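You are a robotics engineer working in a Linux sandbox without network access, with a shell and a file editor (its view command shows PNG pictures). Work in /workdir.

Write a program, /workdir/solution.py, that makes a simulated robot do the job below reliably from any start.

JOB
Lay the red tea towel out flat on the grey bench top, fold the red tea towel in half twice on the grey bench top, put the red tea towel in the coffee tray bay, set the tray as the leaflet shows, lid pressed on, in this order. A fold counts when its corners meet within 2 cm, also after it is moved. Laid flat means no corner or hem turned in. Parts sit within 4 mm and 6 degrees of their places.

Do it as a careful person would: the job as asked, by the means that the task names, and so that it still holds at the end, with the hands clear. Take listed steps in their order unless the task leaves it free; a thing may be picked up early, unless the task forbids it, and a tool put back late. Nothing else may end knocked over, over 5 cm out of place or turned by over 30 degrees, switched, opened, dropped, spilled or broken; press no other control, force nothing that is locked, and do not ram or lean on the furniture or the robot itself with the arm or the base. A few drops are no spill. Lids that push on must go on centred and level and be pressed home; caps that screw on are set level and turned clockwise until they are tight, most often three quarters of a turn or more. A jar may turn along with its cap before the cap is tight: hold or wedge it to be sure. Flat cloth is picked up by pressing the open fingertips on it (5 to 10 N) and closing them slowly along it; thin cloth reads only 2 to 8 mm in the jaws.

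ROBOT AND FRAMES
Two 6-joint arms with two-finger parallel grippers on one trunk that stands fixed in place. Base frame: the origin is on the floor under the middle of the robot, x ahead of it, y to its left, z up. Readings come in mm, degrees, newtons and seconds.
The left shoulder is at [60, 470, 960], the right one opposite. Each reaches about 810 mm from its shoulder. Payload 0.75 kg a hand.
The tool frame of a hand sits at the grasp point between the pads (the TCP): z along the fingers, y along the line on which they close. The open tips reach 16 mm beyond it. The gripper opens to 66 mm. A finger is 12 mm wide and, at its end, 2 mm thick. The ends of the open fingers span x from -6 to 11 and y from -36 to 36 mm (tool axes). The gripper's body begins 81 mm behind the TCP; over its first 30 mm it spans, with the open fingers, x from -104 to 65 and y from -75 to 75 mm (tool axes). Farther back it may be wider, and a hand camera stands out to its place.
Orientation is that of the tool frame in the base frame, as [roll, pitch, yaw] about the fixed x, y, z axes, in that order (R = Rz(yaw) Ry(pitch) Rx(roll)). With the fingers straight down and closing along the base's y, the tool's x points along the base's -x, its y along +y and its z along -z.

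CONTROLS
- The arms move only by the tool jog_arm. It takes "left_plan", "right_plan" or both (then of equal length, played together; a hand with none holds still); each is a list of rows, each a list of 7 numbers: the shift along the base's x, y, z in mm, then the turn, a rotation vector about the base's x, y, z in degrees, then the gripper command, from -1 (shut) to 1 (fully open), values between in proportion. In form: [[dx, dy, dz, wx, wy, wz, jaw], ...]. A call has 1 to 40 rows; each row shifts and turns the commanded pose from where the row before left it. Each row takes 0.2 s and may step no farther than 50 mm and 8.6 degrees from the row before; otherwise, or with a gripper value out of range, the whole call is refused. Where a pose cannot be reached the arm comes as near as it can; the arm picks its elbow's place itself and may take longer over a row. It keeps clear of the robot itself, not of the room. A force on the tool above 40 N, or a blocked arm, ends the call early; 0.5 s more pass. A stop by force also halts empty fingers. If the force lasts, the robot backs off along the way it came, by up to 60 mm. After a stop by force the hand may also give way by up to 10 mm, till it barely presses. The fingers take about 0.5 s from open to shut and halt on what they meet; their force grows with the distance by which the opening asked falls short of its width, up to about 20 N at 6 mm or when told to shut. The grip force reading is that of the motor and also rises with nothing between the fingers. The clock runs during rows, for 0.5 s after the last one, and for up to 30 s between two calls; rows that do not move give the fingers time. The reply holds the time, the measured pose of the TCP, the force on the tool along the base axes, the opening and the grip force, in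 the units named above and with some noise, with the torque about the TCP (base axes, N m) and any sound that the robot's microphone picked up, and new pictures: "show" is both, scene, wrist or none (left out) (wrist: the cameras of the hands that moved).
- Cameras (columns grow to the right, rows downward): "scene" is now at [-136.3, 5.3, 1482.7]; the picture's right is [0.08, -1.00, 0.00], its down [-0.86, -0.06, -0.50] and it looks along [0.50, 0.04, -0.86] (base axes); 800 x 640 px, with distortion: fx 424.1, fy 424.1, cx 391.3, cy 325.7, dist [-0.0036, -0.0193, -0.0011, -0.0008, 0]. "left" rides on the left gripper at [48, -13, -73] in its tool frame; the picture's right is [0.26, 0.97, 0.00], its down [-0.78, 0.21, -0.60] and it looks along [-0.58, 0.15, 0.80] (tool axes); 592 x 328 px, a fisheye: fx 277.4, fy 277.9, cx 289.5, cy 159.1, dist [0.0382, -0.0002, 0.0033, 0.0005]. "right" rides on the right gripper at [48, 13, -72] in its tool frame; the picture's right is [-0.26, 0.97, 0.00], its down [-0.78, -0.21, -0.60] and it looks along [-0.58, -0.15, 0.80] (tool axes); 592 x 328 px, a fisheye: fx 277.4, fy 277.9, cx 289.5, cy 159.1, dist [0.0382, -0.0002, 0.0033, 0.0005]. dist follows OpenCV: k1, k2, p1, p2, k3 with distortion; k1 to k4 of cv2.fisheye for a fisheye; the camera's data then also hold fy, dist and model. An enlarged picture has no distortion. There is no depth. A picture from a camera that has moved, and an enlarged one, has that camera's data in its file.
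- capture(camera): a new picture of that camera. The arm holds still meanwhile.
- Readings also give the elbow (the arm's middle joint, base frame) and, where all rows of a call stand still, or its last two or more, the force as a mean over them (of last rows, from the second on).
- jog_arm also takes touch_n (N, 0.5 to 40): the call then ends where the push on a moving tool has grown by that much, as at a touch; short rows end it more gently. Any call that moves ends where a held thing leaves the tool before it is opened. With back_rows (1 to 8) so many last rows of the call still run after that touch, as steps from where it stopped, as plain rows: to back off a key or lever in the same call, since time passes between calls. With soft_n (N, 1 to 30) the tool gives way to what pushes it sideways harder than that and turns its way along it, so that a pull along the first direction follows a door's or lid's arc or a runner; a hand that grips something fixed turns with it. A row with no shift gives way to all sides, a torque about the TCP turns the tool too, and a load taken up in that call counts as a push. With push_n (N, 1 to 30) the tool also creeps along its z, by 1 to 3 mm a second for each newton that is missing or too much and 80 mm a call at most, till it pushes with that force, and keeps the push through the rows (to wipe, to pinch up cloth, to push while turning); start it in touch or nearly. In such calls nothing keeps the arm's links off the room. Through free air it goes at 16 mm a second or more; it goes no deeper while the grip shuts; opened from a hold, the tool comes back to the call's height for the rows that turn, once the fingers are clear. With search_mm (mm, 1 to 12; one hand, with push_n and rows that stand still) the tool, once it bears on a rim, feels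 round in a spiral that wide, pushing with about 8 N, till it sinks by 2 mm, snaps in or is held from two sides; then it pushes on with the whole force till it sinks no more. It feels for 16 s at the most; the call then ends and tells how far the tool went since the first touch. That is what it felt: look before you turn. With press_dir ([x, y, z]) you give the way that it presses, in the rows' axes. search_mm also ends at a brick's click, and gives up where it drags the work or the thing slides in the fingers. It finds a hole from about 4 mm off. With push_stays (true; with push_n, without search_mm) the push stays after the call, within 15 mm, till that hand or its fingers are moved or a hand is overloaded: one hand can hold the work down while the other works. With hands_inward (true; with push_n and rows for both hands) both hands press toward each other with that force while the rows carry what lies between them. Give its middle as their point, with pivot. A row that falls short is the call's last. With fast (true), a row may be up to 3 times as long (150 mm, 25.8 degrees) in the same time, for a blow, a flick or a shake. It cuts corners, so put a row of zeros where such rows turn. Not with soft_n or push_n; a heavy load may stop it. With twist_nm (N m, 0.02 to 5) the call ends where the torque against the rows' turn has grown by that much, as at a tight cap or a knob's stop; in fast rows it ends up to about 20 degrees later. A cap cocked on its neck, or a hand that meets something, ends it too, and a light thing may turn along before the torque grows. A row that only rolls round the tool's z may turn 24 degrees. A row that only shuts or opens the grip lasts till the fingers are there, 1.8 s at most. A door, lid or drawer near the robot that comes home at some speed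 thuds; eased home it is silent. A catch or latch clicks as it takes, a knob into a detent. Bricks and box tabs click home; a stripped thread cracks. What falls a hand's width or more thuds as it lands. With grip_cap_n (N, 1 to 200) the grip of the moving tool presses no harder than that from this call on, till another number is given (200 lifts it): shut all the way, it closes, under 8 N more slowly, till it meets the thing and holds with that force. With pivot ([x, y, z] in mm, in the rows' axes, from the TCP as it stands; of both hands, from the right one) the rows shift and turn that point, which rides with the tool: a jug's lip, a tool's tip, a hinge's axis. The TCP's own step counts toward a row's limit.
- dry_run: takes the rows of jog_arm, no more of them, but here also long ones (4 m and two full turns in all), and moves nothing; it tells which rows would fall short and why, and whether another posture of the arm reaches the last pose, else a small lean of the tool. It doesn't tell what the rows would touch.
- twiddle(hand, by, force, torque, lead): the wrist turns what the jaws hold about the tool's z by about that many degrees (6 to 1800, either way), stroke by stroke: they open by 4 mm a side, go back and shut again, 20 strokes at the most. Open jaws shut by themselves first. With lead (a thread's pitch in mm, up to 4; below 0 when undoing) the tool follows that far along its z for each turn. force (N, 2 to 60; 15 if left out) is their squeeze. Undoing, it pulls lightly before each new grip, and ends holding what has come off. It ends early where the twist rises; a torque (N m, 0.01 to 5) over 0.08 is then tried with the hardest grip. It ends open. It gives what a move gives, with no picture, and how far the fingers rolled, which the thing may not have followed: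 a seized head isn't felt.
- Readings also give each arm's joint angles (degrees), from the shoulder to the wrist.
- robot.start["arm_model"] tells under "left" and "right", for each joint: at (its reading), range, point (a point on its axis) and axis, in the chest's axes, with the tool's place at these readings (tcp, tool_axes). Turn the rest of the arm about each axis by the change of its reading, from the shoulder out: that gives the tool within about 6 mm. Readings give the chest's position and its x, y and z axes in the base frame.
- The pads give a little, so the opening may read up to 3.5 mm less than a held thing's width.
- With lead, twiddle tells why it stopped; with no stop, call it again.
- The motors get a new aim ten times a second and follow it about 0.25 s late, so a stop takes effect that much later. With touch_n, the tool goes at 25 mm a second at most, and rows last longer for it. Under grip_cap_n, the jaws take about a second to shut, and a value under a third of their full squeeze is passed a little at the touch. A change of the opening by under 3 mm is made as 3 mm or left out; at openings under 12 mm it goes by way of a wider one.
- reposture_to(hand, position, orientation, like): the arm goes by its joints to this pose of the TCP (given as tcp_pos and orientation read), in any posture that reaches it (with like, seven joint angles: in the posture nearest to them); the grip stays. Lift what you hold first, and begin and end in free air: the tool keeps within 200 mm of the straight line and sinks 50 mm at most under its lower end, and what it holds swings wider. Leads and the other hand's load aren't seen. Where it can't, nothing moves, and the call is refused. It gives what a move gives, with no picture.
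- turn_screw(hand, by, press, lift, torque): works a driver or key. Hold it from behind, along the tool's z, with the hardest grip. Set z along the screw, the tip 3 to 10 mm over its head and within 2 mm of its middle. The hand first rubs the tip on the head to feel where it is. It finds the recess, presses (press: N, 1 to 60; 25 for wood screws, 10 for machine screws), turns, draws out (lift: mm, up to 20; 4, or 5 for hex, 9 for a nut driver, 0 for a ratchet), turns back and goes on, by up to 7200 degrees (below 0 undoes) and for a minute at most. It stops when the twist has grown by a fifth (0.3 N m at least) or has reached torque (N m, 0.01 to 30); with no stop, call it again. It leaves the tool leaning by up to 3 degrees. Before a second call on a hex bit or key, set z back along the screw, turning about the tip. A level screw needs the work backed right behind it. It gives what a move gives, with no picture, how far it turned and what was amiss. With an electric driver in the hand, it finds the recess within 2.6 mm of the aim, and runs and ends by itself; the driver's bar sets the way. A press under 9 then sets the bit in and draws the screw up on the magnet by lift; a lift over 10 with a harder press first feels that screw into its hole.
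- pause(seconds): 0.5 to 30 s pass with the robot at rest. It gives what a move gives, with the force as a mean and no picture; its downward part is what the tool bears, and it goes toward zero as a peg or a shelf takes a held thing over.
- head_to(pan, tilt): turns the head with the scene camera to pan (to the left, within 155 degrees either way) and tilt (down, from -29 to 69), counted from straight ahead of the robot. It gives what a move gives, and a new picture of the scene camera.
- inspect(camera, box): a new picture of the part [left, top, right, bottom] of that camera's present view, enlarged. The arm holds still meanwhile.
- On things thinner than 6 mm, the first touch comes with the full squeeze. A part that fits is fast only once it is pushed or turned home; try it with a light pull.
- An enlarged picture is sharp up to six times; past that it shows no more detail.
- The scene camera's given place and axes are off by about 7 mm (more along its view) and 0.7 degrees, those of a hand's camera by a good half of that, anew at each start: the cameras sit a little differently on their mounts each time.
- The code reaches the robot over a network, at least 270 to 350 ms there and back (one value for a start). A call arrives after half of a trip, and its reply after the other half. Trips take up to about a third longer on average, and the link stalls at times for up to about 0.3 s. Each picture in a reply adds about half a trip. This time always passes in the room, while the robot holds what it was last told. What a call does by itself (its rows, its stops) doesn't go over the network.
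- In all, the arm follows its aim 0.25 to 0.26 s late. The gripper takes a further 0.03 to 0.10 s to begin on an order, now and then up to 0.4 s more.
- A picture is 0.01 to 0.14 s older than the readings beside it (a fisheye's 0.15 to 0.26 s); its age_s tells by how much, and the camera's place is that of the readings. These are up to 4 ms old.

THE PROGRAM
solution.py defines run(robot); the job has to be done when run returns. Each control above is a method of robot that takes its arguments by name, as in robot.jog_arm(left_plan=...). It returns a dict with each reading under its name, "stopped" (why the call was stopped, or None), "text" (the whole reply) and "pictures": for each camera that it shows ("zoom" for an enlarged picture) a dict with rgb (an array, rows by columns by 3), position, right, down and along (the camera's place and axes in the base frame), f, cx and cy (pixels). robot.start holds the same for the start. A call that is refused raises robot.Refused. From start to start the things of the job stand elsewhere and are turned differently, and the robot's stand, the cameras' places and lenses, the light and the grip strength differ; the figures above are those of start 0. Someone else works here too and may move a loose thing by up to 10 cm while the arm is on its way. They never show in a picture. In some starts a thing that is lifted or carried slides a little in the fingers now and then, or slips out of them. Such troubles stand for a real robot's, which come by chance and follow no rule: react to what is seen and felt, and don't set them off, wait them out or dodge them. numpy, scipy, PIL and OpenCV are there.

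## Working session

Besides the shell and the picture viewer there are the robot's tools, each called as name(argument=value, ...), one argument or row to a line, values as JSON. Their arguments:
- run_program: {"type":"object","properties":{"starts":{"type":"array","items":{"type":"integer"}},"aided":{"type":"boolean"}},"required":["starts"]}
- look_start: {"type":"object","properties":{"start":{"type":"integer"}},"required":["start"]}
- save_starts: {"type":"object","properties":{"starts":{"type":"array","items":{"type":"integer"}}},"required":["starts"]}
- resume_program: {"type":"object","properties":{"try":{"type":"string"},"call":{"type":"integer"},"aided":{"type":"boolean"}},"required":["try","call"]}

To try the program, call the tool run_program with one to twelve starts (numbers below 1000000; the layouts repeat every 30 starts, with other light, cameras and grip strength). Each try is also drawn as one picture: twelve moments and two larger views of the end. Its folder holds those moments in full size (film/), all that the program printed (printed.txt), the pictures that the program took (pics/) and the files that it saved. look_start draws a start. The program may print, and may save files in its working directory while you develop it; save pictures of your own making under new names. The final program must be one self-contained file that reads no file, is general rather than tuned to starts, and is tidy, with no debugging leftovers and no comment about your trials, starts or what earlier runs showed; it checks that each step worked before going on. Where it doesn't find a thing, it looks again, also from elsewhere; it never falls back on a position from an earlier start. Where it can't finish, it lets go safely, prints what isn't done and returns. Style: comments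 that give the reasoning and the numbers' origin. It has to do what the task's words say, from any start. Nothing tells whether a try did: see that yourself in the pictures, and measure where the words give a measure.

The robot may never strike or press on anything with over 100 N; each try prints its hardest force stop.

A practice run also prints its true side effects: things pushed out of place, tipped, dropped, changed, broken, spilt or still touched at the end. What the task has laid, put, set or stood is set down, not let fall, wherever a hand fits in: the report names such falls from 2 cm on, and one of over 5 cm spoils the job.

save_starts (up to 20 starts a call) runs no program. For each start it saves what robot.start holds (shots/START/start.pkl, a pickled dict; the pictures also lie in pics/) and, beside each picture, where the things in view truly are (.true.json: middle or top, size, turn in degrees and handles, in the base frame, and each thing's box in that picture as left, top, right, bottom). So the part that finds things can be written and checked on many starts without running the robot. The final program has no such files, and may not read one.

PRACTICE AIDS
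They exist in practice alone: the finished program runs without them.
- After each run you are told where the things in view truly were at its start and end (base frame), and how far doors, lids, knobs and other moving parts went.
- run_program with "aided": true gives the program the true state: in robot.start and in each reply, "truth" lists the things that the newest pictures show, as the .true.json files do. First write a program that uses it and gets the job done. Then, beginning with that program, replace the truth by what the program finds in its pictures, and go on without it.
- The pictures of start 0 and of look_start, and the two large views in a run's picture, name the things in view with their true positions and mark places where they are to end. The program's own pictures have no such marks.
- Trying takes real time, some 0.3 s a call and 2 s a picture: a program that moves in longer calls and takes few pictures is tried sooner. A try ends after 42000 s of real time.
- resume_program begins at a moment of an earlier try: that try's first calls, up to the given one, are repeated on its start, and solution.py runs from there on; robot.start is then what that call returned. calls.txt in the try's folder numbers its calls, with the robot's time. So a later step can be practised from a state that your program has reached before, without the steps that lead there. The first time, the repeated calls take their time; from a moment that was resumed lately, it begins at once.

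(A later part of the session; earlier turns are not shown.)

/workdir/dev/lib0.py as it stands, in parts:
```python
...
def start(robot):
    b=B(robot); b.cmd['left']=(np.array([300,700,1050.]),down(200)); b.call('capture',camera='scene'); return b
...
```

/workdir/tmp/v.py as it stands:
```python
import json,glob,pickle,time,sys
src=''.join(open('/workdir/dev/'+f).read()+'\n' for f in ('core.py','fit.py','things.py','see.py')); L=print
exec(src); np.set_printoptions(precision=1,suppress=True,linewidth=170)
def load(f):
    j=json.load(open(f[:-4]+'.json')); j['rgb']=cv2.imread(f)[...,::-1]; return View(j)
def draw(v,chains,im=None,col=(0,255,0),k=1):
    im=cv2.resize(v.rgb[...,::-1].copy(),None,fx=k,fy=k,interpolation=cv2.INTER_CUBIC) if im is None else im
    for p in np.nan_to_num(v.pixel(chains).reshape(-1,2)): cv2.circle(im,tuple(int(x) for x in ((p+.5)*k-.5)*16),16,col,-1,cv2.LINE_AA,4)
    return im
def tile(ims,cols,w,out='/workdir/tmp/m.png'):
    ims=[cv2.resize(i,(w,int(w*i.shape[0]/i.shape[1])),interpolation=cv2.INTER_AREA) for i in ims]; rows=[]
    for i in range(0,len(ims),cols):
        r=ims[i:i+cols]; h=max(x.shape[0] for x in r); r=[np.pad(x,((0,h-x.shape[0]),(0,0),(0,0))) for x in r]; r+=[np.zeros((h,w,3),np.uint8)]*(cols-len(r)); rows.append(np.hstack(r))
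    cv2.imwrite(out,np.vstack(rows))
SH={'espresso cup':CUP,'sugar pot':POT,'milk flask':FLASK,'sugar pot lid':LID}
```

```bash
cd /workdir && cat dev/crock.py dev/things.py
```

```text
# ---------------------------------------------------------------------------
# Setting the tray
# ---------------------------------------------------------------------------

# How far below its top the fingertips reach on each shape, its width there, and the opening that clears it.
GRIPS = {CUP: (25, 53, 66), POT: (25, 50, 66), FLASK: (23, 38, 60), LID: (12, 18, 40)}


def hand_balls(width):
    """Balls (x, y, z, radius) in tool axes that cover the fingers, the body, the camera and its housing."""
    fingers = [(4, side * (width / 2 + out), z, r) for side in (-1, 1)
               for out, z, r in ((1, 12, 4), (3, -4, 7), (7, -25, 11), (14, -50, 16))]
    return vec(*fingers, (0, 50, -100, 26), (0, -50, -100, 26), (52, 13, -78, 18), (-85, 0, -115, 32), (-45, 0, -110, 28))


def clearance(arm, p, R, width, items, leaflet):
    """The least gap between the hand and the crockery, the leaflet, or the robot's own platform and turntable."""
    balls = hand_balls(width)
    centres = p + balls[:, :3] @ R.T
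    sheet = (centres - at_height(leaflet, BENCH)) @ about_z(leaflet[2])
    gaps = [np.maximum(centres[:, 0] - PLATFORM[0], centres[:, 2] - PLATFORM[1]),
            np.hypot(*(centres - arm.shoulder)[:, :2].T) - 125,
            np.maximum(sheet @ np.cross(LEAFLET_SLOPE, vec(0, 1, 0)), abs(sheet[:, 1]) - 210)]
    for item in items:
        above = (centres - item.top) @ item.axis
        aside = np.linalg.norm(np.cross(centres - item.top, item.axis), axis=1) - item.shape.radius
        gaps.append(np.where(above > 0, np.hypot(above, aside.clip(0)), aside))
    return float((np.min(gaps, 0) - balls[:, 3]).min())


def grip_pose(item, side, lean):
    """The fingers on either side of a thing's top, leaning toward the camera's side so that it looks straight in."""
    R = turn(np.cross(UP, item.axis), item.tilt) @ leaning(down(side), toward(side), lean)
    half = GRIPS[item.shape][0] / 2
    return item.top - half * item.axis - R @ (TIPS - vec(0, 0, half)), R


def plan_grip(arm, item, goal, others, leaflet):
    """One lean for both taking and setting down, and the camera's side for each, leaving the most room."""
    def choices(thing, lean, width):
        for off in (-100, -80, -60, -40, -20, 20, 40, 60, 80, 100):
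            side = arm.bearing(thing.top) + off
            p, R = grip_pose(thing, side, lean)
            if all(arm.reaches(p + shift, R) for shift in (25 * toward(side - off), 70 * UP)):
                yield min(clearance(arm, p, R, width, others, leaflet), 9) - 0.01 * abs(off), side, off
    _, width, opening = GRIPS[item.shape]
    plans = [(take + put - 0.05 * abs(lean - 20) - (a * b < 0), lean, first, second)
             for lean in range(0, 41, 5) for puts in [list(choices(goal, lean, width + 9))]
             for take, first, a in choices(item, lean, opening) for put, second, b in puts]
    L('   plan',np.array(max(plans)) if plans else None)
    return max(plans)[1:] if plans else None


def take(bot, arm, item, side, lean):
    """Grip a piece of crockery. Returns it in tool axes, or None if it was not there or not caught."""
    _, width, opening = GRIPS[item.shape]
    p, R = grip_pose(item, side, lean)
    high = 65 * item.axis + 10 * toward(side)
    arm.move(*travel(arm, p + high, R, 900), width=FULL_WIDTH, step=45)
    arm.calibrate()
    edges = Edges(arm.look())
    poses = item.pose + lattice(range(-39, 40, 3), range(-39, 40, 3), (-10, 0, 10), [0], [0])
    first = max((Item(item.kind, pose).fitted(edges, [2, 2, 4, 3, 3], 1) for pose in peaks(item.shape.score(edges), poses, 5, 4, 2)),
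                key=lambda found: found.score)
    L('   first %.2f'%first.score,first.pose-item.pose,arm.camera_error); show(edges.view,first)
    if first.score < 0.25 or dist(first.top, item.top) > 35:
        return None
    # The hand's true lean is some degrees off its reading, so the thing seems to drift as the hand comes down.
    # Two looks measure that drift and tell where it will end.
    p, before = p + first.top - item.top, arm.p
    low = 27 if item.shape is LID else 33
    arm.settle(p + low * item.axis, R, within=2.5, step=12, width=opening)
    edges = Edges(arm.look())
    second = first.fitted(edges, [2.5, 2.5, 2.5, 3, 3], 3)
    L('   second %.2f'%second.score,second.pose-first.pose); show(edges.view,second)
    if second.score < 0.25:
        return None
    drift = np.clip(flat(second.top - first.top) / ((before - arm.p) @ item.axis), -0.1, 0.1)
    p = p + second.top - first.top + low * drift
    arm.settle(p + (low - 5) * item.axis, R, within=1.5, tries=2, step=8)
    if arm.go(p, R, step=6, touch_n=12)["stopped"] and arm.p[2] > p[2] + 6:
        arm.go(arm.p + 50 * UP, step=12)
        return None
    L('   at grip',arm.p-p); arm.look()
    arm.grip(width + 4)
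    arm.grip(0); st(arm,'gripped')
    if abs(arm.width - width) > 6:
        arm.grip(opening)
        arm.go(arm.p + 50 * UP, step=12)
        return None
    return [(item.top - grip_pose(item, side, lean)[0]) @ R, item.axis @ R]


class Sight:
    """Where a hand truly is among the things that the scene camera has mapped."""

    def __init__(self, arm):
        self.arm, self.offset, self.twist = arm, np.zeros(3), np.eye(3)
        self.sure = False

    p = property(lambda self: self.arm.p + self.offset)
    R = property(lambda self: self.twist @ self.arm.R)

    def _true(self, view):
        view = copy.copy(view)
        view.position, view.axes = self.p + self.twist @ (view.position - self.arm.p), self.twist @ view.axes
        return view

    def look(self, curves, centre):
        """Take a picture, match mapped curves to it, and return it with the camera's true pose."""
        taken = self.arm.look()
        edges = Edges(self._true(taken))
        doubt = vec(2, 2, 2, 0.6, 0.6, 0.6) if self.sure else vec(10, 10, 7, 2.5, 2.5, 2.5)

        def score(errors, blur):
            spin = Rotation.from_rotvec(errors[:, 3:], degrees=True).as_matrix()
            moved = (curves - centre) @ spin.swapaxes(1, 2)[:, None] + centre + errors[:, None, None, :3]
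            return edges.support(moved, blur) - 0.003 * ((errors / doubt) ** 2).sum(1)
        best = max((refine(score, np.zeros(6), doubt * reach, 8 * reach if not self.sure else 2) for reach in (0.25, 0.5, 1, 1, 1.5)[:2 if self.sure else 5]),
                   key=lambda r: r[1])
        for _ in range(5):
            best = max(best, refine(score, best[0], np.minimum(doubt, (2, 2, 5, 2, 2, 0.7)), 2), key=lambda r: r[1])
        error, merit = best
        back = Rotation.from_rotvec(-error[3:], degrees=True).as_matrix()
        self.offset, self.twist = centre + back @ (self.p - centre - error[:3]) - self.arm.p, back @ self.twist
        self.sure, edges.view = merit > 0.19, self._true(taken)
        L('   sight %.2f'%merit,self.offset,rotation_vector(self.twist))
        return edges

    def go(self, p, R, **how):
        self.arm.settle(p - self.offset, self.twist.T @ R, **how)


def lower(sight, foot, seat, entry):
    """Let a held piece down until it bears, and return how high its foot then is above the seat.

    Shoulder and elbow stick whenever they reverse, so they only ever go on down; the wrist steers."""
    arm, idle = sight.arm, 0.0
    for _ in range(30):
        error = seat - sight.p - sight.R @ foot
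        height, before = -error[2], arm.p[2]
        aside = 0.8 * flat(error) * (height > entry - 3)
        drop = 0 if height < entry + 7 and np.linalg.norm(aside) > 1 else 4
        lever = arm.R @ (foot + vec(0, 0, HAND))
        spin = np.cross(lever, aside) / (lever @ lever)
        arm.rows([[*(np.cross(spin, HAND * arm.R[:, 2]) - drop * UP), *np.degrees(spin), arm.jaw]] + still(arm, 1))
        sunk = before - arm.p[2]
        idle = 0 if sunk > 3 or height > entry + 5 else max(0, idle + drop - sunk)
        _t.append('%.0f:%.1f'%(height,np.linalg.norm(error[:2])))
        if idle > (5 if height < 3.5 else 9 if height > entry - 2 else 14) or arm.force[2] > 18:
            break
    arm.slack[1], arm.strain[1] = 1, np.degrees(idle / dist(arm.p, arm.shoulder))
    return (sight.p + sight.R @ foot - seat)[2]
_t=[]

def put(bot, sight, held, goal, side, lean, tray, others):
    """Carry the held piece over its place, line it up by both cameras, and lower it in. False if it was lost."""
    arm, shape = sight.arm, goal.shape
    depth, width, opening = GRIPS[shape]
    p, R = grip_pose(goal, side, lean)
    over = p[2] + max([TRAY_RIM] + [other.top[2] for other in others]) + 16 - goal.foot[2]
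    arm.move(*travel(arm, at_height(p, over), R, over), step=22, twist=6)
    inside = [other for other in others if min(dist(ring, other.foot) for ring in placed(RINGS, tray)) < 10]
    free = [edges for ring, edges in zip(RINGS, RING_EDGES) if all(dist(placed(ring, tray), other.foot) > 30 for other in inside)]
    curves = np.concatenate([placed(np.concatenate([TRAY_WALLS, TRAY_FOOT, *free]), tray)]
                            + [other.shape.outline(other.pose[None], sight.p + 80 * UP)[0] for other in inside])
    entry = 7 if shape is LID else RING_TOP - TRAY_FLOOR
    top, axis = held
    for attempt in range(7):
        if arm.width < width - 8:
            return False
        edges = sight.look(curves, goal.foot)
        item = goal.moved(sight.p + sight.R @ top, sight.R @ axis); g=item.pose
        item = max((item.fitted(edges, reach * vec(2.5, 2.5, 2.5, 3, 3)) for reach in (1, 2.5)), key=lambda one: one.score); show(edges.view,item,curves); h=item
        if attempt:
            aside = item.fitted(Edges(bot.zoom(item.top - 20 * UP, 110)), [1.2, 1.2, 1.2, 2, 2], 3)
            item = Item(item.kind, (item.pose + aside.pose) / 2); L('   hand %.2f scene %.2f'%(h.score,aside.score),h.pose-g,aside.pose-h.pose); tr(bot,item,goal)
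        top, axis = (item.top - sight.p) @ sight.R, item.axis @ sight.R
        R = turn(np.cross(item.axis, UP), item.tilt) @ sight.R
        p = goal.top - R @ top
        if not attempt:
            sight.go(at_height(p, sight.p[2]), R, tries=1, step=12)
        if not attempt or item.tilt > 1.5 or dist(item.foot, goal.foot) > 4:
            sight.go(p + (entry + 16) * UP, R, within=3, tries=2, step=12)
        if attempt:
            height = lower(sight, top - shape.height * axis, goal.foot + 2.2 * (attempt > 2) * toward(90 * attempt), entry)
            L(_n[0],'  down %.1f'%height,' '.join(_t)); _t.clear(); bot.call('capture',camera='scene'); tr(bot,goal.moved(sight.p + sight.R @ top, sight.R @ axis),goal)
            if height < (5.5 if shape is LID else 5):
                break
            arm.move((arm.p + 28 * UP, None), (arm.p + 18 * UP, None), step=8)
            sight.sure = attempt % 2 == 1 or shape is LID
    arm.grip(width + 10)
    arm.go(arm.p + (30 if shape is LID else 60) * UP, step=12)
    return True


def press_lid(sight, goal):
    """Press the knob with the shut fingertips: 25 N seat any lid, and the joints' friction takes about 7 more."""
    arm, R = sight.arm, sight.R
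    arm.grip(0)
    tip = min((vec(x, 0, TIP) for x in (0, 8)), key=lambda tip: (R @ tip)[2])
    sight.go(goal.top - R @ tip + 14 * UP, R, within=3, tries=2, step=8)
    h=lower(sight, tip, goal.top, 2); L('   touch %.1f'%h,' '.join(_t),arm.force); _t.clear()
    for _ in range(12):
        if not arm.load(-5 * UP + 0.8 * flat(goal.top - sight.p - sight.R @ tip)) or arm.force[2] > 33.5:
            break
    L('   press',sight.p+sight.R@tip-goal.top,arm.force); arm.bot.call('capture',camera='scene'); tr(arm.bot,goal,goal)
    arm.move((arm.p, None), (arm.p + 50 * UP, None), step=12)


def stand_clear(bot, arm):
    p = vec(300, 700 * arm.side, 1040)
    arm.move(*travel(arm, p, down(arm.bearing(p) + 90 * np.sign(wrap(heading(arm.R[:, 0]) - arm.bearing(arm.p)))), 930), step=48, twist=8.4)


def find_tray(bot, near):
    edges = Edges(bot.zoom(at_height(near, RING_TOP), 290))
    return search(edges, TRAY_EDGES, near + lattice(range(-112, 113, 7), range(-112, 113, 7), range(-12, 13, 3)), [4, 4, 1.5])


def calibrate_scene(bot, tray):
    """Put the scene camera right along its view, where its error is largest, by the tray's known size."""
    edges = Edges(bot.zoom(at_height(tray, RING_TOP), 260))
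    ray = unit(at_height(tray, RING_TOP) - edges.view.position)
    def score(poses, blur):
        return edges.support(placed(TRAY_EDGES, poses[:, :3]) - poses[:, 3, None, None, None] * ray, blur)
    pose, m = max((refine(score, [*tray, 0], [5, 5, 1, 12]) for _ in range(3)), key=lambda r: r[1])
    bot.scene_error[:3] += pose[3] * ray @ edges.view.axes; L('scene',pose,'%.2f'%m)
    return pose[:3]


def place_of(kind, ring, tray):
    """A piece as it is to stand in a ring; the lid's plug goes 7.8 mm into the pot."""
    height = SHAPES[kind].height + (POT.height - 7.8) * (kind == "lid")
    return Item(kind, [*placed(RINGS[ring] + height * UP, tray), 0, 0])


def sweep(arm, tray, kind):
    """Look for a piece from above with the hand's camera, for when others hide it from the head."""
    found = []
    for spot in tray[:2] + vec((-90, -290), (110, -290), (110, -420), (-90, -420), (0, -110)):
        side = arm.bearing(spot) + 60
        R = leaning(down(side), toward(side), 36)
        arm.move(*travel(arm, at_height(spot, 900) - 48 * R[:, 0] + 72 * R[:, 2], R, 900), width=FULL_WIDTH, step=45)
        found += [item for item in survey(arm.look(), spot, (150, 150), [kind]) if item.score > 0.35]
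    return found


def set_piece(bot, sight, goal, done, tray, leaflet, item, loose):
    """Move one piece to its place. Tells whether the hand got hold of it."""
    arm = sight.arm
    plan = plan_grip(arm, item, goal, loose + done, leaflet)
    held = plan and take(bot, arm, item, plan[1], plan[0])
    if held:
        if put(bot, sight, held, goal, plan[2], plan[0], tray, loose + done):
            if goal.shape is LID:
                press_lid(sight, goal)
        else: L('LOST'); bot.call('capture',camera='scene'); L([x for x in bot.now.get('truth',[]) if x['name'][:5] in ('espre','sugar','milk ')])
    stand_clear(bot, arm)
    return bool(held)


def seen_near(bot, guess):
    """The piece that the head sees close to where one is expected, or None."""
    edges = Edges(bot.zoom(guess.top - 20 * UP, 110))
    found = guess.fitted(edges, [3, 3, 1.5, 4, 4], 4); L('   seen %.2f'%found.score,found.pose-guess.pose); show(edges.view,found)
    return found if found.score > 0.3 and looks_like(guess.kind, edges.view, found.top) else None


def sits(item, goal):
    return item is not None and dist(item.top, goal.top) < 3.6 and item.tilt < 5


def set_tray(bot, tray, leaflet):
    arm = bot.right
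    stand_clear(bot, arm)
    bot.call("head_to", pan=-18, tilt=50)
    tray = calibrate_scene(bot, find_tray(bot, tray)[0])
    kinds, _ = read_leaflet(bot.zoom(placed(on_plan(BAY), leaflet), 130), leaflet)
    steps = [(kind, ring) for ring, kind in enumerate(kinds)]
    steps.insert(kinds.index("sugar pot") + 1, ("lid", kinds.index("sugar pot")))
    sight = Sight(arm)
    for count, (kind, ring) in enumerate(steps):
        item, vain = None, []
        for attempt in range(6):
            goal, done = place_of(kind, ring, tray), [place_of(*step, tray) for step in steps[:count]]
            middle = tray[:2] + (20, -250)
            items = survey(bot.zoom(at_height(middle, 780), 300), middle, (290, 250), SHAPES); L(_n[0],kind,'=====',tray,' '.join('%s%.2f'%(i.kind[:2],i.score) for i in items))
            items = [other for other in items if all(dist(other.top, set_.top) > 20 for set_ in done)]
            if item is None:
                fresh = lambda found: [one for one in found if one.kind == kind and all(dist(one.top, spot) > 20 for spot in vain)]
                item = min(fresh(items), key=lambda one: dist(one.top, goal.top) + 1000 * (one.score < 0.35), default=None)
                if item is not None:
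                    item = seen_near(bot, item) or item
                else:
                    item = max(fresh(one for one in sweep(arm, tray, kind) if all(dist(one.top, set_.top) > 35 for set_ in done)),
                               key=lambda one: one.score, default=None); L('   SWEEP',item and (item.score,item.pose))
            if item is None:
                vain = []
                stand_clear(bot, arm)
                continue
            sight.sure = kind == "lid" and attempt == 0
            if not set_piece(bot, sight, goal, done, tray, leaflet, item, [o for o in items if dist(o.top, item.top) > 25 and o.score > 0.35]):
                vain.append(item.top); L('   VAIN')
            tray = find_tray(bot, tray)[0]
            item = seen_near(bot, place_of(kind, ring, tray)); item and tr(bot,item,place_of(kind, ring, tray))
            if sits(item, place_of(kind, ring, tray)):
                break
        else:
            L('FAILED'); return
    L('ALL DONE')
# ---------------------------------------------------------------------------
# Finding the tray, the leaflet and the crockery
# ---------------------------------------------------------------------------

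BENCH = 740.0
PLATFORM = 200, 835     # the front edge and the top of what the robot stands on
# The tray in its own axes (x across it, y toward the bay), measured in enlarged pictures.
TRAY_HALF, TRAY_FLOOR, TRAY_RIM, RING_TOP = vec(128, 185), 745.5, 770.0, 756.0
RINGS = vec(*[(x, y, TRAY_FLOOR) for x in (77.4, 0, -77.4) for y in (-56, -134)])
BAY = vec(0, 84, TRAY_FLOOR)
TRAY_WALLS = np.concatenate([box(-128, -185, 128, 185, TRAY_RIM, 3), box(-123, -180, 123, 180, TRAY_RIM, 3),
                             *[line((-120, y, 766), (120, y, 766), 2) for y in (-12, -18)]])
TRAY_FOOT = np.concatenate([box(-123, -180, 123, 180, TRAY_FLOOR, 3),
                            *[line((-120, y, TRAY_FLOOR), (120, y, TRAY_FLOOR), 2) for y in (-12, -18)]])
RING_EDGES = np.array([np.concatenate([circle(at_height(ring, RING_TOP), r) for r in (25.3, 30.6)]) for ring in RINGS])
TRAY_EDGES = np.concatenate([TRAY_WALLS, *RING_EDGES])
# The leaflet is 420 by 300 mm and leans back by 29 degrees. Its plan of the tray is drawn at 0.245 of life size.
LEAFLET_SLOPE = axis_of(vec(28.8, 0))
SHAPES = {"blue cup": CUP, "white cup": CUP, "sugar pot": POT, "milk flask": FLASK, "lid": LID}
FOR_RINGS = ["sugar pot", "milk flask", "blue cup", "blue cup", "white cup", "white cup"]


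def standing(edges, curves):
    return lambda poses, blur: edges.support(placed(curves, poses), blur)


def search(edges, curves, poses, spread):
    """The best pose of a standing thing, and its score."""
    starts = peaks(standing(edges, curves[::2]), poses, 20, 4, 4)
    return max((refine(standing(edges, curves), start, spread) for start in starts), key=lambda r: r[1])


def on_leaflet(points):
    return BENCH * UP + points[..., :1] * LEAFLET_SLOPE + points[..., 1:2] * vec(0, 1, 0)


def on_plan(points):
    return on_leaflet(vec(66, -151.5, 0) + 0.245 * points)


LEAFLET_EDGES = np.concatenate([on_leaflet(box(0, -209, 301, 209, 0, 4)), on_leaflet(box(7, -200, 271, 200, 0, 2)),
                                on_plan(box(-128, -185, 128, 185, 0, 2))])


def colours(view, points):
    """The picture's colours at some points, as fractions of the grey of bench and paper."""
    image = cv2.GaussianBlur(view.rgb.astype(np.float32), (0, 0), 2) + 1
    pixels = image[::4, ::4].reshape(-1, 3)
    paleness = pixels.min(1)
    grey = np.median(pixels[paleness > np.percentile(paleness, 75)], 0)
    u, v = np.moveaxis(np.clip(view.pixel(points), 0, vec(*image.shape[1::-1]) - 1).astype(int), -1, 0)
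    return image[v, u] / grey


def looks_like(kind, view, tops):
    """Whether the colour just inside a vessel's mouth, or on the lid's knob, suits a kind of thing."""
    aside = {CUP: 18, POT: 18, FLASK: 9, LID: 4}[SHAPES[kind]] * unit(np.cross(UP, np.reshape(tops, (-1, 3)).mean(0) - view.position))
    seen = colours(view, np.stack([tops + aside, tops - aside]))
    r, g, b = np.moveaxis(seen.min(0) if kind == "milk flask" else seen.mean(0), -1, 0)
    if np.ndim(r)==0: _col.append(vec(r,g,b))
    plain = (b < 1.5 * r) & (r < 1.35 * b)
    return {"blue cup": b >= 1.5 * r, "white cup": plain & (g > 0.42), "sugar pot": plain & (g <= 0.42),
            "milk flask": (b < 0.5 * g) & (r < 1.45 * g), "lid": (r > 1.25 * b) & (b > 0.45 * g)}[kind]
_col=[]

def read_leaflet(view, leaflet):
    """What the plan shows in each ring. Taking the best match for all six at once allows for one being hidden."""
    plan = np.concatenate([on_plan(box(-128, -185, 128, 185, 0, 2)), *[on_plan(circle(ring, 23)) for ring in RINGS]])
    pose = refine(standing(Edges(view), plan), leaflet, [3, 3, 0.3])[0]
    seen = np.log(colours(view, placed(on_plan(RINGS), pose)))
    printed = {"sugar pot": (0.57, 0.43, 0.29), "milk flask": (0.59, 0.48, 0.24),
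               "blue cup": (0.22, 0.27, 0.42), "white cup": (0.72, 0.7, 0.65)}
    cost = np.array([[min(np.linalg.norm(c - np.log(printed[kind])), 0.8) for c in seen] for kind in FOR_RINGS])
    kinds, rings = linear_sum_assignment(cost)
    L('   plan cost',cost[kinds,rings]*10)
    return [FOR_RINGS[k] for k in np.argsort(rings)], int((cost[kinds, rings] > 0.45).sum())


class Item:
    """A piece of crockery: the middle of its top and the direction of its axis."""

    def __init__(self, kind, pose, score=0.0):
        self.kind, self.shape, self.pose, self.score = kind, SHAPES[kind], np.asarray(pose, float), score
        self.top, self.axis = self.pose[:3], axis_of(self.pose[3:])
        self.foot = self.top - self.shape.height * self.axis
        self.tilt = float(np.linalg.norm(self.pose[3:]))

    def fitted(self, edges, spread, tries=2):
        return Item(self.kind, *max((refine(self.shape.score(edges), self.pose, spread) for _ in range(tries)),
                                    key=lambda r: r[1]))

    def moved(self, top, axis):
        return Item(self.kind, [*top, *tilt_of(axis)], self.score)


def survey(view, middle, half, kinds):
    """The pieces of crockery that stand or lean within a rectangle on the bench."""
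    edges = Edges(view)
    spots = lattice(*[np.arange(m - h, m + h, 4) for m, h in zip(middle, half)])
    tilts = [vec(0, 0)] + [18 * toward(a)[:2] for a in range(0, 360, 45)]
    found = []
    for kind in kinds:
        shape = SHAPES[kind]
        tops = np.column_stack([spots, np.full(len(spots), TRAY_FLOOR + shape.height)])
        tops = tops[looks_like(kind, view, tops)]
        if len(tops):
            poses = np.vstack([np.column_stack([tops, np.tile(tilt, (len(tops), 1))]) for tilt in tilts])
            found += [Item(kind, pose).fitted(edges, [3, 3, 3, 6, 6], 1) for pose in peaks(shape.score(edges), poses, 12, 6, 2)]
    items = []
    for item in sorted(found, key=lambda item: -item.score):
        taken = [other for other in items if other.kind == item.kind]
        if (item.score > 0.28 and item.tilt < 30 and len(taken) < max(1, FOR_RINGS.count(item.kind))
                and all(dist(item.top, other.top) > 25 for other in items) and looks_like(item.kind, view, item.top)):
            items.append(item); item.col=_col[-1]
    return items
```

```bash
cd /workdir && cat dev/fit.py; cat tl.sh cl.sh; cat tmp/hc.py; nproc
```

```text
# ---------------------------------------------------------------------------
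# Fitting outlines of known shapes to pictures
# ---------------------------------------------------------------------------

RANDOM = np.random.default_rng(0)


class Edges:
    """The thin colour edges of a picture, sorted into eight directions."""

    def __init__(self, view):
        self.view = view
        image = cv2.GaussianBlur(np.log(view.rgb.astype(np.float32) + 25), (0, 0), 1.1)
        gx, gy = (cv2.Sobel(image, cv2.CV_32F, dx, 1 - dx) / 8 for dx in (1, 0))
        even, odd = (gx * gx - gy * gy).sum(2), 2 * (gx * gy).sum(2)
        strength, normal = (even * even + odd * odd) ** 0.25, np.arctan2(odd, even) / 2
        v, u = np.indices(strength.shape, np.float32)
        beside = [cv2.remap(strength, u + s * np.cos(normal), v + s * np.sin(normal), cv2.INTER_LINEAR) for s in (1, -1)]
        grain = 2 * np.percentile(strength, 40) + 0.002
        weight = (strength >= np.maximum(*beside)) * np.clip((strength - grain) / (strength + 0.015), 0, 1)
        self.layers = [weight * np.clip(1.7 - abs((normal * 8 / np.pi - k) % 8 - 4), 0, 1) for k in range(8)]
        self.blurred = {}

    def support(self, chains, blur, hidden=False):
        """For each set of curves, how well its points lie on edges that run their way, 0 to 1."""
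        if blur not in self.blurred:
            self.blurred[blur] = np.vstack([np.minimum(cv2.GaussianBlur(layer.astype(np.float32), (0, 0), blur) * 2.5 * blur, 1)
                                            for layer in self.layers])
        rows, columns = self.view.rgb.shape[:2]
        uv = self.view.pixel(chains).astype(np.float32)
        way = np.gradient(uv, axis=-2)
        layer = np.round(np.arctan2(way[..., 1], way[..., 0]) * 8 / np.pi) % 8
        inside = (uv > 2).all(-1) & (uv < (columns - 3, rows - 3)).all(-1) & np.logical_not(hidden)
        u, v = (a.reshape(len(a), -1) for a in (uv[..., 0], uv[..., 1] + rows * layer))
        found = cv2.remap(self.blurred[blur], u, v, cv2.INTER_LINEAR)
        return np.where(inside.reshape(found.shape), found, 0.15).mean(1)


def refine(score, guess, spread, blur=4):
    """The parameters that score best near a guess, and their score.

    Each round draws new ones along the steps that paid in the last, on ever less blurred edges."""
    guess, spread = np.asarray(guess, float), np.asarray(spread, float)
    mean, scatter = np.zeros(len(guess)), np.eye(len(guess))
    rounds = [b for b in (8, 4, 2, 2, 1, 1) if b <= blur for _ in range(len(guess))]
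    for i, blur in enumerate(rounds):
        draws = RANDOM.multivariate_normal(mean, scatter, 120 if i else 1000)
        merit = score(guess + draws * spread, blur) - 0.003 * (draws * draws).sum(1)
        steps = draws[np.argsort(-merit)[:15]] - mean
        mean, scatter = mean + steps.mean(0), 0.8 * steps.T @ steps / len(steps) + 0.25 * scatter
    found = guess + mean * spread
    return found, float(score(found[None], 1)[0])


def axis_of(tilt):
    """The direction that leans from the upright by the given degrees toward x and y."""
    angle = np.radians(np.linalg.norm(tilt, axis=-1, keepdims=True)) + 1e-9
    return np.concatenate([np.radians(tilt) * np.sin(angle) / angle, np.cos(angle)], -1)


def tilt_of(axis):
    return unit(axis[:2]) * np.degrees(np.arccos(np.clip(axis[2], -1, 1)))


class Shape:
    """A turned thing, described by (radius, depth below its top) in mm.

    From the side, `circles` show whole, `skirts` by their near half and `sides`, stretches of the profile,
    where the line of sight grazes them. From close above, the circles and the `deep` ones are all that shows."""

    def __init__(self, height, circles, skirts, sides, deep=()):
        self.height, self.circles, self.skirts, self.sides, self.deep = height, circles, skirts, sides, list(deep)
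        self.radius = max(r for r, _ in circles + self.deep)

    def outline(self, poses, eye):
        """Its curves as seen from `eye`, for poses (top x, y, z, tilt toward x, y)."""
        top, axis = poses[:, :3], axis_of(poses[:, 3:])
        above = ((eye - top) * axis).sum(1, keepdims=True)
        facing = eye - top - above * axis
        aside = np.linalg.norm(facing, axis=1, keepdims=True) + 1e-6
        facing = facing / aside
        t = np.linspace(0.05, 0.95, 10)
        if eye[2] < 1200:
            curves = [(r, depth, 2 * np.pi * (t + k) / 3) for r, depth in self.circles + self.deep for k in range(3)]
        else:
            curves = [(r, depth, np.pi * (t + k)) for r, depth in self.circles for k in range(2)]
            curves += [(r, depth, (2 * t - 1) * np.arccos(np.minimum(r / aside, 0.9))) for r, depth in self.skirts]
            for (r0, d0), (r1, d1) in self.sides:
                r, depth = r0 + t * (r1 - r0), d0 + t * (d1 - d0)
                grazing = np.arccos(np.clip((r - (r1 - r0) / (d1 - d0) * (above + depth)) / aside, -1, 1))
                curves += [(r, depth, grazing), (r, depth, -grazing)]
        local = np.stack([np.stack(np.broadcast_arrays(r * np.cos(a), r * np.sin(a), 0 * aside - depth), -1)
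                          for r, depth, a in curves], 1)
        return top[:, None, None] + local @ np.stack([facing, np.cross(axis, facing), axis], 1)[:, None]

    def score(self, edges):
        eye, (outer, _), (inner, _) = edges.view.position, *self.circles

        def merit(poses, blur):
            """Deeper curves get no credit where they pass behind the rim, whose strong edges would draw them."""
            curves, top, axis = self.outline(poses, eye), poses[:, None, None, :3], axis_of(poses[:, None, None, 3:])
            depth, above = ((top - curves) * axis).sum(-1), ((eye - top) * axis).sum(-1)
            crossing = np.linalg.norm(eye + (curves - eye) * (above / (above + depth))[..., None] - top, axis=-1)
            return edges.support(curves, blur, (depth > 5) & (inner - 1.2 < crossing) & (crossing < outer + 1.2))
        return merit


# Profiles measured in enlarged pictures.
CUP = Shape(58, [(26.9, 0.5), (23.9, 0.4)], [(23.7, 57.5)], [((26.9, 1), (23.6, 55))], [(20.7, 54)])
POT = Shape(62, [(25.3, 0.4), (22.5, 0.4)], [(23.9, 61)], [((25.3, 1), (24.3, 59))], [(21.3, 58)])
FLASK = Shape(75, [(18.6, 0.5), (15.7, 0.3)], [(23.1, 73.8)], [((16.6, 16), (24.3, 39)), ((24.3, 39), (23.6, 72))],
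              [(20.5, 71), (24.3, 39)])
LID = Shape(29, [(8.8, 0.3), (26, 16)], [(26.3, 21.2), (9.1, 15), (23.3, 27.8)], [((9.1, 2), (9.1, 15))])


def line(a, b, pieces=1):
    """A straight edge as curves of ten points each."""
    return np.linspace(a, b, 10 * pieces + 2)[1:-1].reshape(pieces, 10, -1)


def box(x0, y0, x1, y1, z, pieces=2):
    corners = vec((x0, y0, z), (x1, y0, z), (x1, y1, z), (x0, y1, z))
    return np.concatenate([line(a, b, pieces) for a, b in zip(corners, np.roll(corners, 1, 0))])


def circle(centre, radius):
    a = np.radians(np.arange(0, 360, 18)).reshape(2, 10)
    return centre + radius * np.stack([np.cos(a), np.sin(a), 0 * a], -1)


def placed(points, poses):
    """Points of a thing that stands on the bench, for poses (x, y, heading)."""
    poses = np.asarray(poses, float)
    x, y, a = (poses[..., k].reshape(poses.shape[:-1] + (1,) * (np.ndim(points) - 1)) for k in range(3))
    c, s, (px, py, pz) = np.cos(np.radians(a)), np.sin(np.radians(a)), np.moveaxis(np.asarray(points, float), -1, 0)
    return np.stack([x + c * px - s * py, y + s * px + c * py, pz + 0 * x], -1)


def peaks(score, poses, apart, count, blur):
    """The best of many poses, no two of them nearer than `apart`."""
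    merit = np.concatenate([score(part, blur) for part in np.array_split(poses, len(poses) // 3000 + 1)])
    found = []
    while len(found) < count and merit.max() > 0:
        found.append(poses[np.argmax(merit)])
        merit[np.hypot(*(poses - found[-1])[:, :2].T) < apart] = 0
    return found


def lattice(*ranges):
    return np.stack(np.meshgrid(*ranges), -1).reshape(-1, len(ranges)).astype(float)
#!/bin/bash
# tl.sh run [grep]: towel logs
for d in /workdir/runs/$1_*; do echo "#### ${d##*/}"; grep -v "torque grew\|^scene\|\^\^\|File \"solution.py\", line [0-9]*, in run\|try: _run" $d/log.txt | grep -E "${2:-.}" | sed -E 's/ +/ /g' | cut -c1-${W:-170}; done
#!/bin/bash
# cl.sh run: very compact crockery log
for d in /workdir/runs/$1_*; do echo "#### ${d##*/}"; python3 - $d/log.txt <<'PY'
import sys,re
out=''
for l in open(sys.argv[1]):
    if '=====' in l: out+='\n' if len(out.split('\n')[-1])>110 else ' | '; out+=l.split('=====')[0].strip()[:-1].replace(' cup','').replace(' cu','')+':'
    elif m:=re.search(r'down (\S+)',l): out+=' d'+m[1]
    elif m:=re.search(r'sight (\S+)',l): out+=(' s'+m[1]) if float(m[1])<.2 else ''
    elif re.search('VAIN|LOST|SWEEP|FAILED|DONE|press|STOP|sound|reach|Error|File|name',l): out+=' '+re.sub(' +',' ',l.strip())[:90]
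print(out)
PY
done
# hc.py cols run:pic:pic ... -> enlarged middles of hand pictures
exec(open('/workdir/tmp/v.py').read())
ims=[]
for a in sys.argv[2:]:
    d,*ps=a.split(':')
    for p in ps:
        f=glob.glob('/workdir/runs/%s*/pics/%s_*.png'%(d,p))[0]; im=cv2.imread(f)[10:190,150:440]; im=(255*(cv2.resize(im,None,fx=1.5,fy=1.5,interpolation=cv2.INTER_CUBIC)/255.)**.65).astype(np.uint8); cv2.putText(im,d+' '+f.split('/')[-1][:-4],(3,16),0,.55,(0,255,255),1); ims.append(im)
tile(ims,int(sys.argv[1]),ims[0].shape[1])
2
```

```bash
cd /workdir && ls runs | tail -15; d=$(ls -d runs/088*); grep -n "" $d/log.txt | tail -42 | cut -c1-200; cat tmp/v.py | head -40
```

```text
087_start0
087_start1
087_start13
087_start4
087_start7
087_start9
088_start9
089_start9
090_start9
091_start0
092_start9
093_start0
094_start9
095_start0
096_start7
41:    126 left hand out of reach, approached as far as the arm can: row 1 (row 1: joint 4 at its end (1 is at the shoulder); short by 3.0 mm and 0.0 d
42:    127 left hand out of reach, approached as far as the arm can: row 1 (row 1: joint 4 at its end (1 is at the shoulder); short by 4.0 mm and 0.0 d
43:    129 left hand out of reach, approached as far as the arm can: row 10 (row 10: joint 4 at its end (1 is at the shoulder); short by 46.0 mm and 6.
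44:   piece [400.4  46.2] 15  208 x 149 fill 0.946
45:131 dragged t=506 504,15,2 480,-6,13 507,1,16 503,-8,1 top 35 open 0.26 GAP 18.0 20.0 34.0
46:    132 left hand out of reach, approached as far as the arm can: row 5 (row 5: joint 4, 6 at its end (1 is at the shoulder); short by 26.0 mm and 3
47:    133 left hand out of reach, approached as far as the arm can: row 22 (row 22: joint 4, 6 at its end (1 is at the shoulder); short by 11.0 mm and
48:    135 left hand out of reach, approached as far as the arm can: row 2 (row 2: joint 4, 6 at its end (1 is at the shoulder); short by 0.0 mm and 0.
49:    136 left hand out of reach, approached as far as the arm can: row 1 (row 1: joint 4, 6 at its end (1 is at the shoulder); short by 4.0 mm and 0.
50:    137 left hand out of reach, approached as far as the arm can: row 1 (row 1: joint 4, 6 at its end (1 is at the shoulder); short by 4.0 mm and 0.
51:    139 left hand out of reach, approached as far as the arm can: row 9 (row 9: joint 4, 6 at its end (1 is at the shoulder); short by 11.0 mm and 3
52:   piece [400.5  46.2] 15  208 x 149 fill 0.946
53:141 dragged t=524 504,15,2 480,-6,13 507,1,16 503,-8,1 top 35 open 0.26 GAP 18.0 20.0 34.0
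54:    142 left hand out of reach, approached as far as the arm can: row 7 (row 7: joint 4, 6 at its end (1 is at the shoulder); short by 13.0 mm and 2
55:    143 left hand out of reach, approached as far as the arm can: row 15 (row 15: joint 4, 6 at its end (1 is at the shoulder); short by 10.0 mm and
56:    145 left hand out of reach, approached as far as the arm can: row 2 (row 2: joint 4, 6 at its end (1 is at the shoulder); short by 1.0 mm and 0.
57:    146 left hand out of reach, approached as far as the arm can: row 1 (row 1: joint 4, 6 at its end (1 is at the shoulder); short by 4.0 mm and 0.
58:    147 left hand out of reach, approached as far as the arm can: row 1 (row 1: joint 4, 6 at its end (1 is at the shoulder); short by 4.0 mm and 0.
59:    149 left hand out of reach, approached as far as the arm can: row 10 (row 10: joint 4, 6 at its end (1 is at the shoulder); short by 11.0 mm and
60:   piece [400.4  46.2] 15  208 x 149 fill 0.946
61:151 dragged t=542 504,15,2 480,-6,13 507,1,16 503,-8,1 top 35 open 0.26 GAP 18.0 20.0 34.0
62:    152 left hand out of reach, approached as far as the arm can: row 12 (row 12: joint 4 at its end (1 is at the shoulder); short by 8.0 mm and 3.0
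63:   sight 0.47 [-7.   3.4  0. ] [ 0.8  0.9 -0.6]
64:153 BAY [457.5 530.9 745.5]
65:    154 left hand out of reach, approached as far as the arm can: row 6 (row 6: joint 4 at its end (1 is at the shoulder); short by 14.0 mm and 3.0 
66:    157 left hand out of reach, approached as far as the arm can: row 11 (row 11: joint 4 at its end (1 is at the shoulder); short by 13.0 mm and 3.
67:     l shift [0. 0.] [-4.8 -1.3] level 13.6 z 763 off [ 0.3 -0.4 -0.2]
68:166   pinched [0.0] [(0.0, 20.7)]
69:Traceback (most recent call last):
70:  File "solution.py", line 1795, in run
71:    try: _run(robot)
72:         ~~~~^^^^^^^
73:  File "solution.py", line 1791, in run
74:    put_in_bay(b,site,packet)
75:    ~~~~~~~~~~^^^^^^^^^^^^^^^
76:  File "solution.py", line 1390, in put_in_bay
77:    pinch(bot, {arm: carry_pinch(packet)}, thick=3, bias=0.7, tries=1); L(_n[0],'HELD 3'); bot.zoom(arm.tips,160); pf(bot,'held')
78:    ~~~~~^^^^^^^^^^^^^^^^^^^^^^^^^^^^^^^^^^^^^^^^^^^^^^^^^^^^^^^^^^^^^
79:  File "solution.py", line 927, in pinch
80:    raise Undone("the cloth could not be pinched")
81:<run_path>.Undone: the cloth could not be pinched
82:
import json,glob,pickle,time,sys
src=''.join(open('/workdir/dev/'+f).read()+'\n' for f in ('core.py','fit.py','things.py','see.py')); L=print
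exec(src); np.set_printoptions(precision=1,suppress=True,linewidth=170)
def load(f):
    j=json.load(open(f[:-4]+'.json')); j['rgb']=cv2.imread(f)[...,::-1]; return View(j)
def draw(v,chains,im=None,col=(0,255,0),k=1):
    im=cv2.resize(v.rgb[...,::-1].copy(),None,fx=k,fy=k,interpolation=cv2.INTER_CUBIC) if im is None else im
    for p in np.nan_to_num(v.pixel(chains).reshape(-1,2)): cv2.circle(im,tuple(int(x) for x in ((p+.5)*k-.5)*16),16,col,-1,cv2.LINE_AA,4)
    return im
def tile(ims,cols,w,out='/workdir/tmp/m.png'):
    ims=[cv2.resize(i,(w,int(w*i.shape[0]/i.shape[1])),interpolation=cv2.INTER_AREA) for i in ims]; rows=[]
    for i in range(0,len(ims),cols):
        r=ims[i:i+cols]; h=max(x.shape[0] for x in r); r=[np.pad(x,((0,h-x.shape[0]),(0,0),(0,0))) for x in r]; r+=[np.zeros((h,w,3),np.uint8)]*(cols-len(r)); rows.append(np.hstack(r))
    cv2.imwrite(out,np.vstack(rows))
SH={'espresso cup':CUP,'sugar pot':POT,'milk flask':FLASK,'sugar pot lid':LID}
```

```bash
cd /workdir && d=runs/088_start9; sed -n 20,40p $d/log.txt | cut -c1-220; ls $d; tail -n +245 $d/calls.txt | head -14 | cut -c1-260; python3 - <<'E'
import pickle
s=pickle.load(open('/workdir/shots/0/start.pkl','rb'))
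for j in s['arm_model']['left']['joints'] if isinstance(s['arm_model']['left'],dict) and 'joints' in s['arm_model']['left'] else [s['arm_model']['left']]: print(j)
print(s.keys())
E
```

```text
   place [340.   0.  30.] 35
   piece [507.2  96.5] 30  404 x 149 fill 0.965
75 SLEWED t=402 704,146,1 373,-68,1 368,-69,5 710,123,1 top 19 open 0.51 GAP 6.0 24.0
   STOP 83 stopped in row 19 (left hand): the torque grew by the amount asked; the commanded pose is now the me
   STOP 87 stopped in row 13 (right hand): the torque grew by the amount asked; the commanded pose is now the m
     l shift [-3.   5.2] [10.2  2.3] level 3.5 z 740 off [-0.  -0.2 -0.3]
     r shift [ -6.1 -11.5] [3.1 0.6] level 1.2 z 739 off [-1.1  0.8 -0.1]
99   pinched [2.3, 2.8] [(2.3, 28.0), (2.8, 10.2)]
101 HELD 2
102 held t=445 691,147,2 384,-55,24 390,-51,36 697,124,1 top 36 open 0.47 GAP 14.0 24.0
   end 0.54 [491.8  71. ] 15 guess off [20.1 29.2]
   aim [ 8.8 -1.8] [-11.9 -13.5]
   aim [-1.  -0.3] [-1.  -0.3]
   lean [-18.6 -28.7] [-9.1 35.5]
115 down t=465 504,14,2 451,-17,31 460,-15,40 503,-9,1 top 43 open 0.26 GAP 13.0 23.0 68.0
    119 left hand out of reach, approached as far as the arm can: row 25 (row 25: joint 4 at its end (1 is at the shoulder); short by 36.0 mm and 6.
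   piece [400.5  46.2] 15  208 x 149 fill 0.946
121 FOLD2 t=483 504,15,2 480,-6,13 507,1,16 503,-8,1 top 35 open 0.26 GAP 18.0 20.0 34.0
    122 left hand out of reach, approached as far as the arm can: row 13 (row 13: joint 4 at its end (1 is at the shoulder); short by 12.0 mm and 2.
    123 left hand out of reach, approached as far as the arm can: row 27 (row 27: joint 4 at its end (1 is at the shoulder); short by 11.0 mm and 2.
    125 left hand out of reach, approached as far as the arm can: row 6 (row 6: joint 4 at its end (1 is at the shoulder); short by 4.0 mm and 0.0 d
calls.txt
dbg001.png
film
film.png
log.txt
pics
printed.txt
solution.py
245 452.9 s jog_arm
246 453.2 s inspect
247 457.5 s jog_arm
248 459.8 s jog_arm
249 460.1 s capture
250 460.6 s capture
251 462.6 s jog_arm
252 462.9 s capture
253 463.4 s capture
254 465.1 s jog_arm
255 465.4 s capture
256 465.9 s capture
257 466.4 s capture
258 472.4 s jog_arm
{'at': [27.9, 0.61, 0.0, 98.16, 0.02, 82.46, 27.75], 'range': [[-175.0, 175.0], [-104.0, 70.0], [0.0, 0.0], [2.0, 178.0], [-175.0, 175.0], [-105.0, 126.0], [-175.0, 175.0]], 'point': [[60.0, 470.0, -48.0], [60.0, 470.0, 0.0], [60.0, 470.0, 0.0], [115.4, 440.7, 299.4], [290.1, 348.2, 268.9], [377.5, 301.9, 253.6], [375.5, 302.9, 148.9]], 'axis': [[0.0, 0.0, -1.0], [0.4679, 0.8838, 0.0], [0.0, 0.0, 0.0], [0.4679, 0.8838, 0.0], [-0.8735, 0.4624, 0.1524], [0.4679, 0.8838, -0.0003], [0.019, -0.0098, 0.9998]], 'slides': [False, False, False, False, False, False, False], 'tcp': [373.7, 303.9, 53.9], 'tool_axes': [[-0.9998, 0.0016, 0.0182], [0.0018, 1.0, 0.0097], [-0.0182, 0.0098, -0.9998]]}
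dict_keys(['stopped', 'text', 'clock', 'left_tcp_pos', 'left_orientation', 'left_ft_force', 'left_torque', 'left_gripper_width', 'left_grasp_force', 'left_joint angles', 'left_elbow', 'right_tcp_pos', 'right_orientation', 'right_ft_force', 'right_torque', 'right_gripper_width', 'right_grasp_force', 'right_joint angles', 'right_elbow', 'chest position', 'chest axes', 'head pan, tilt', 'pictures', 'arm_model'])
```

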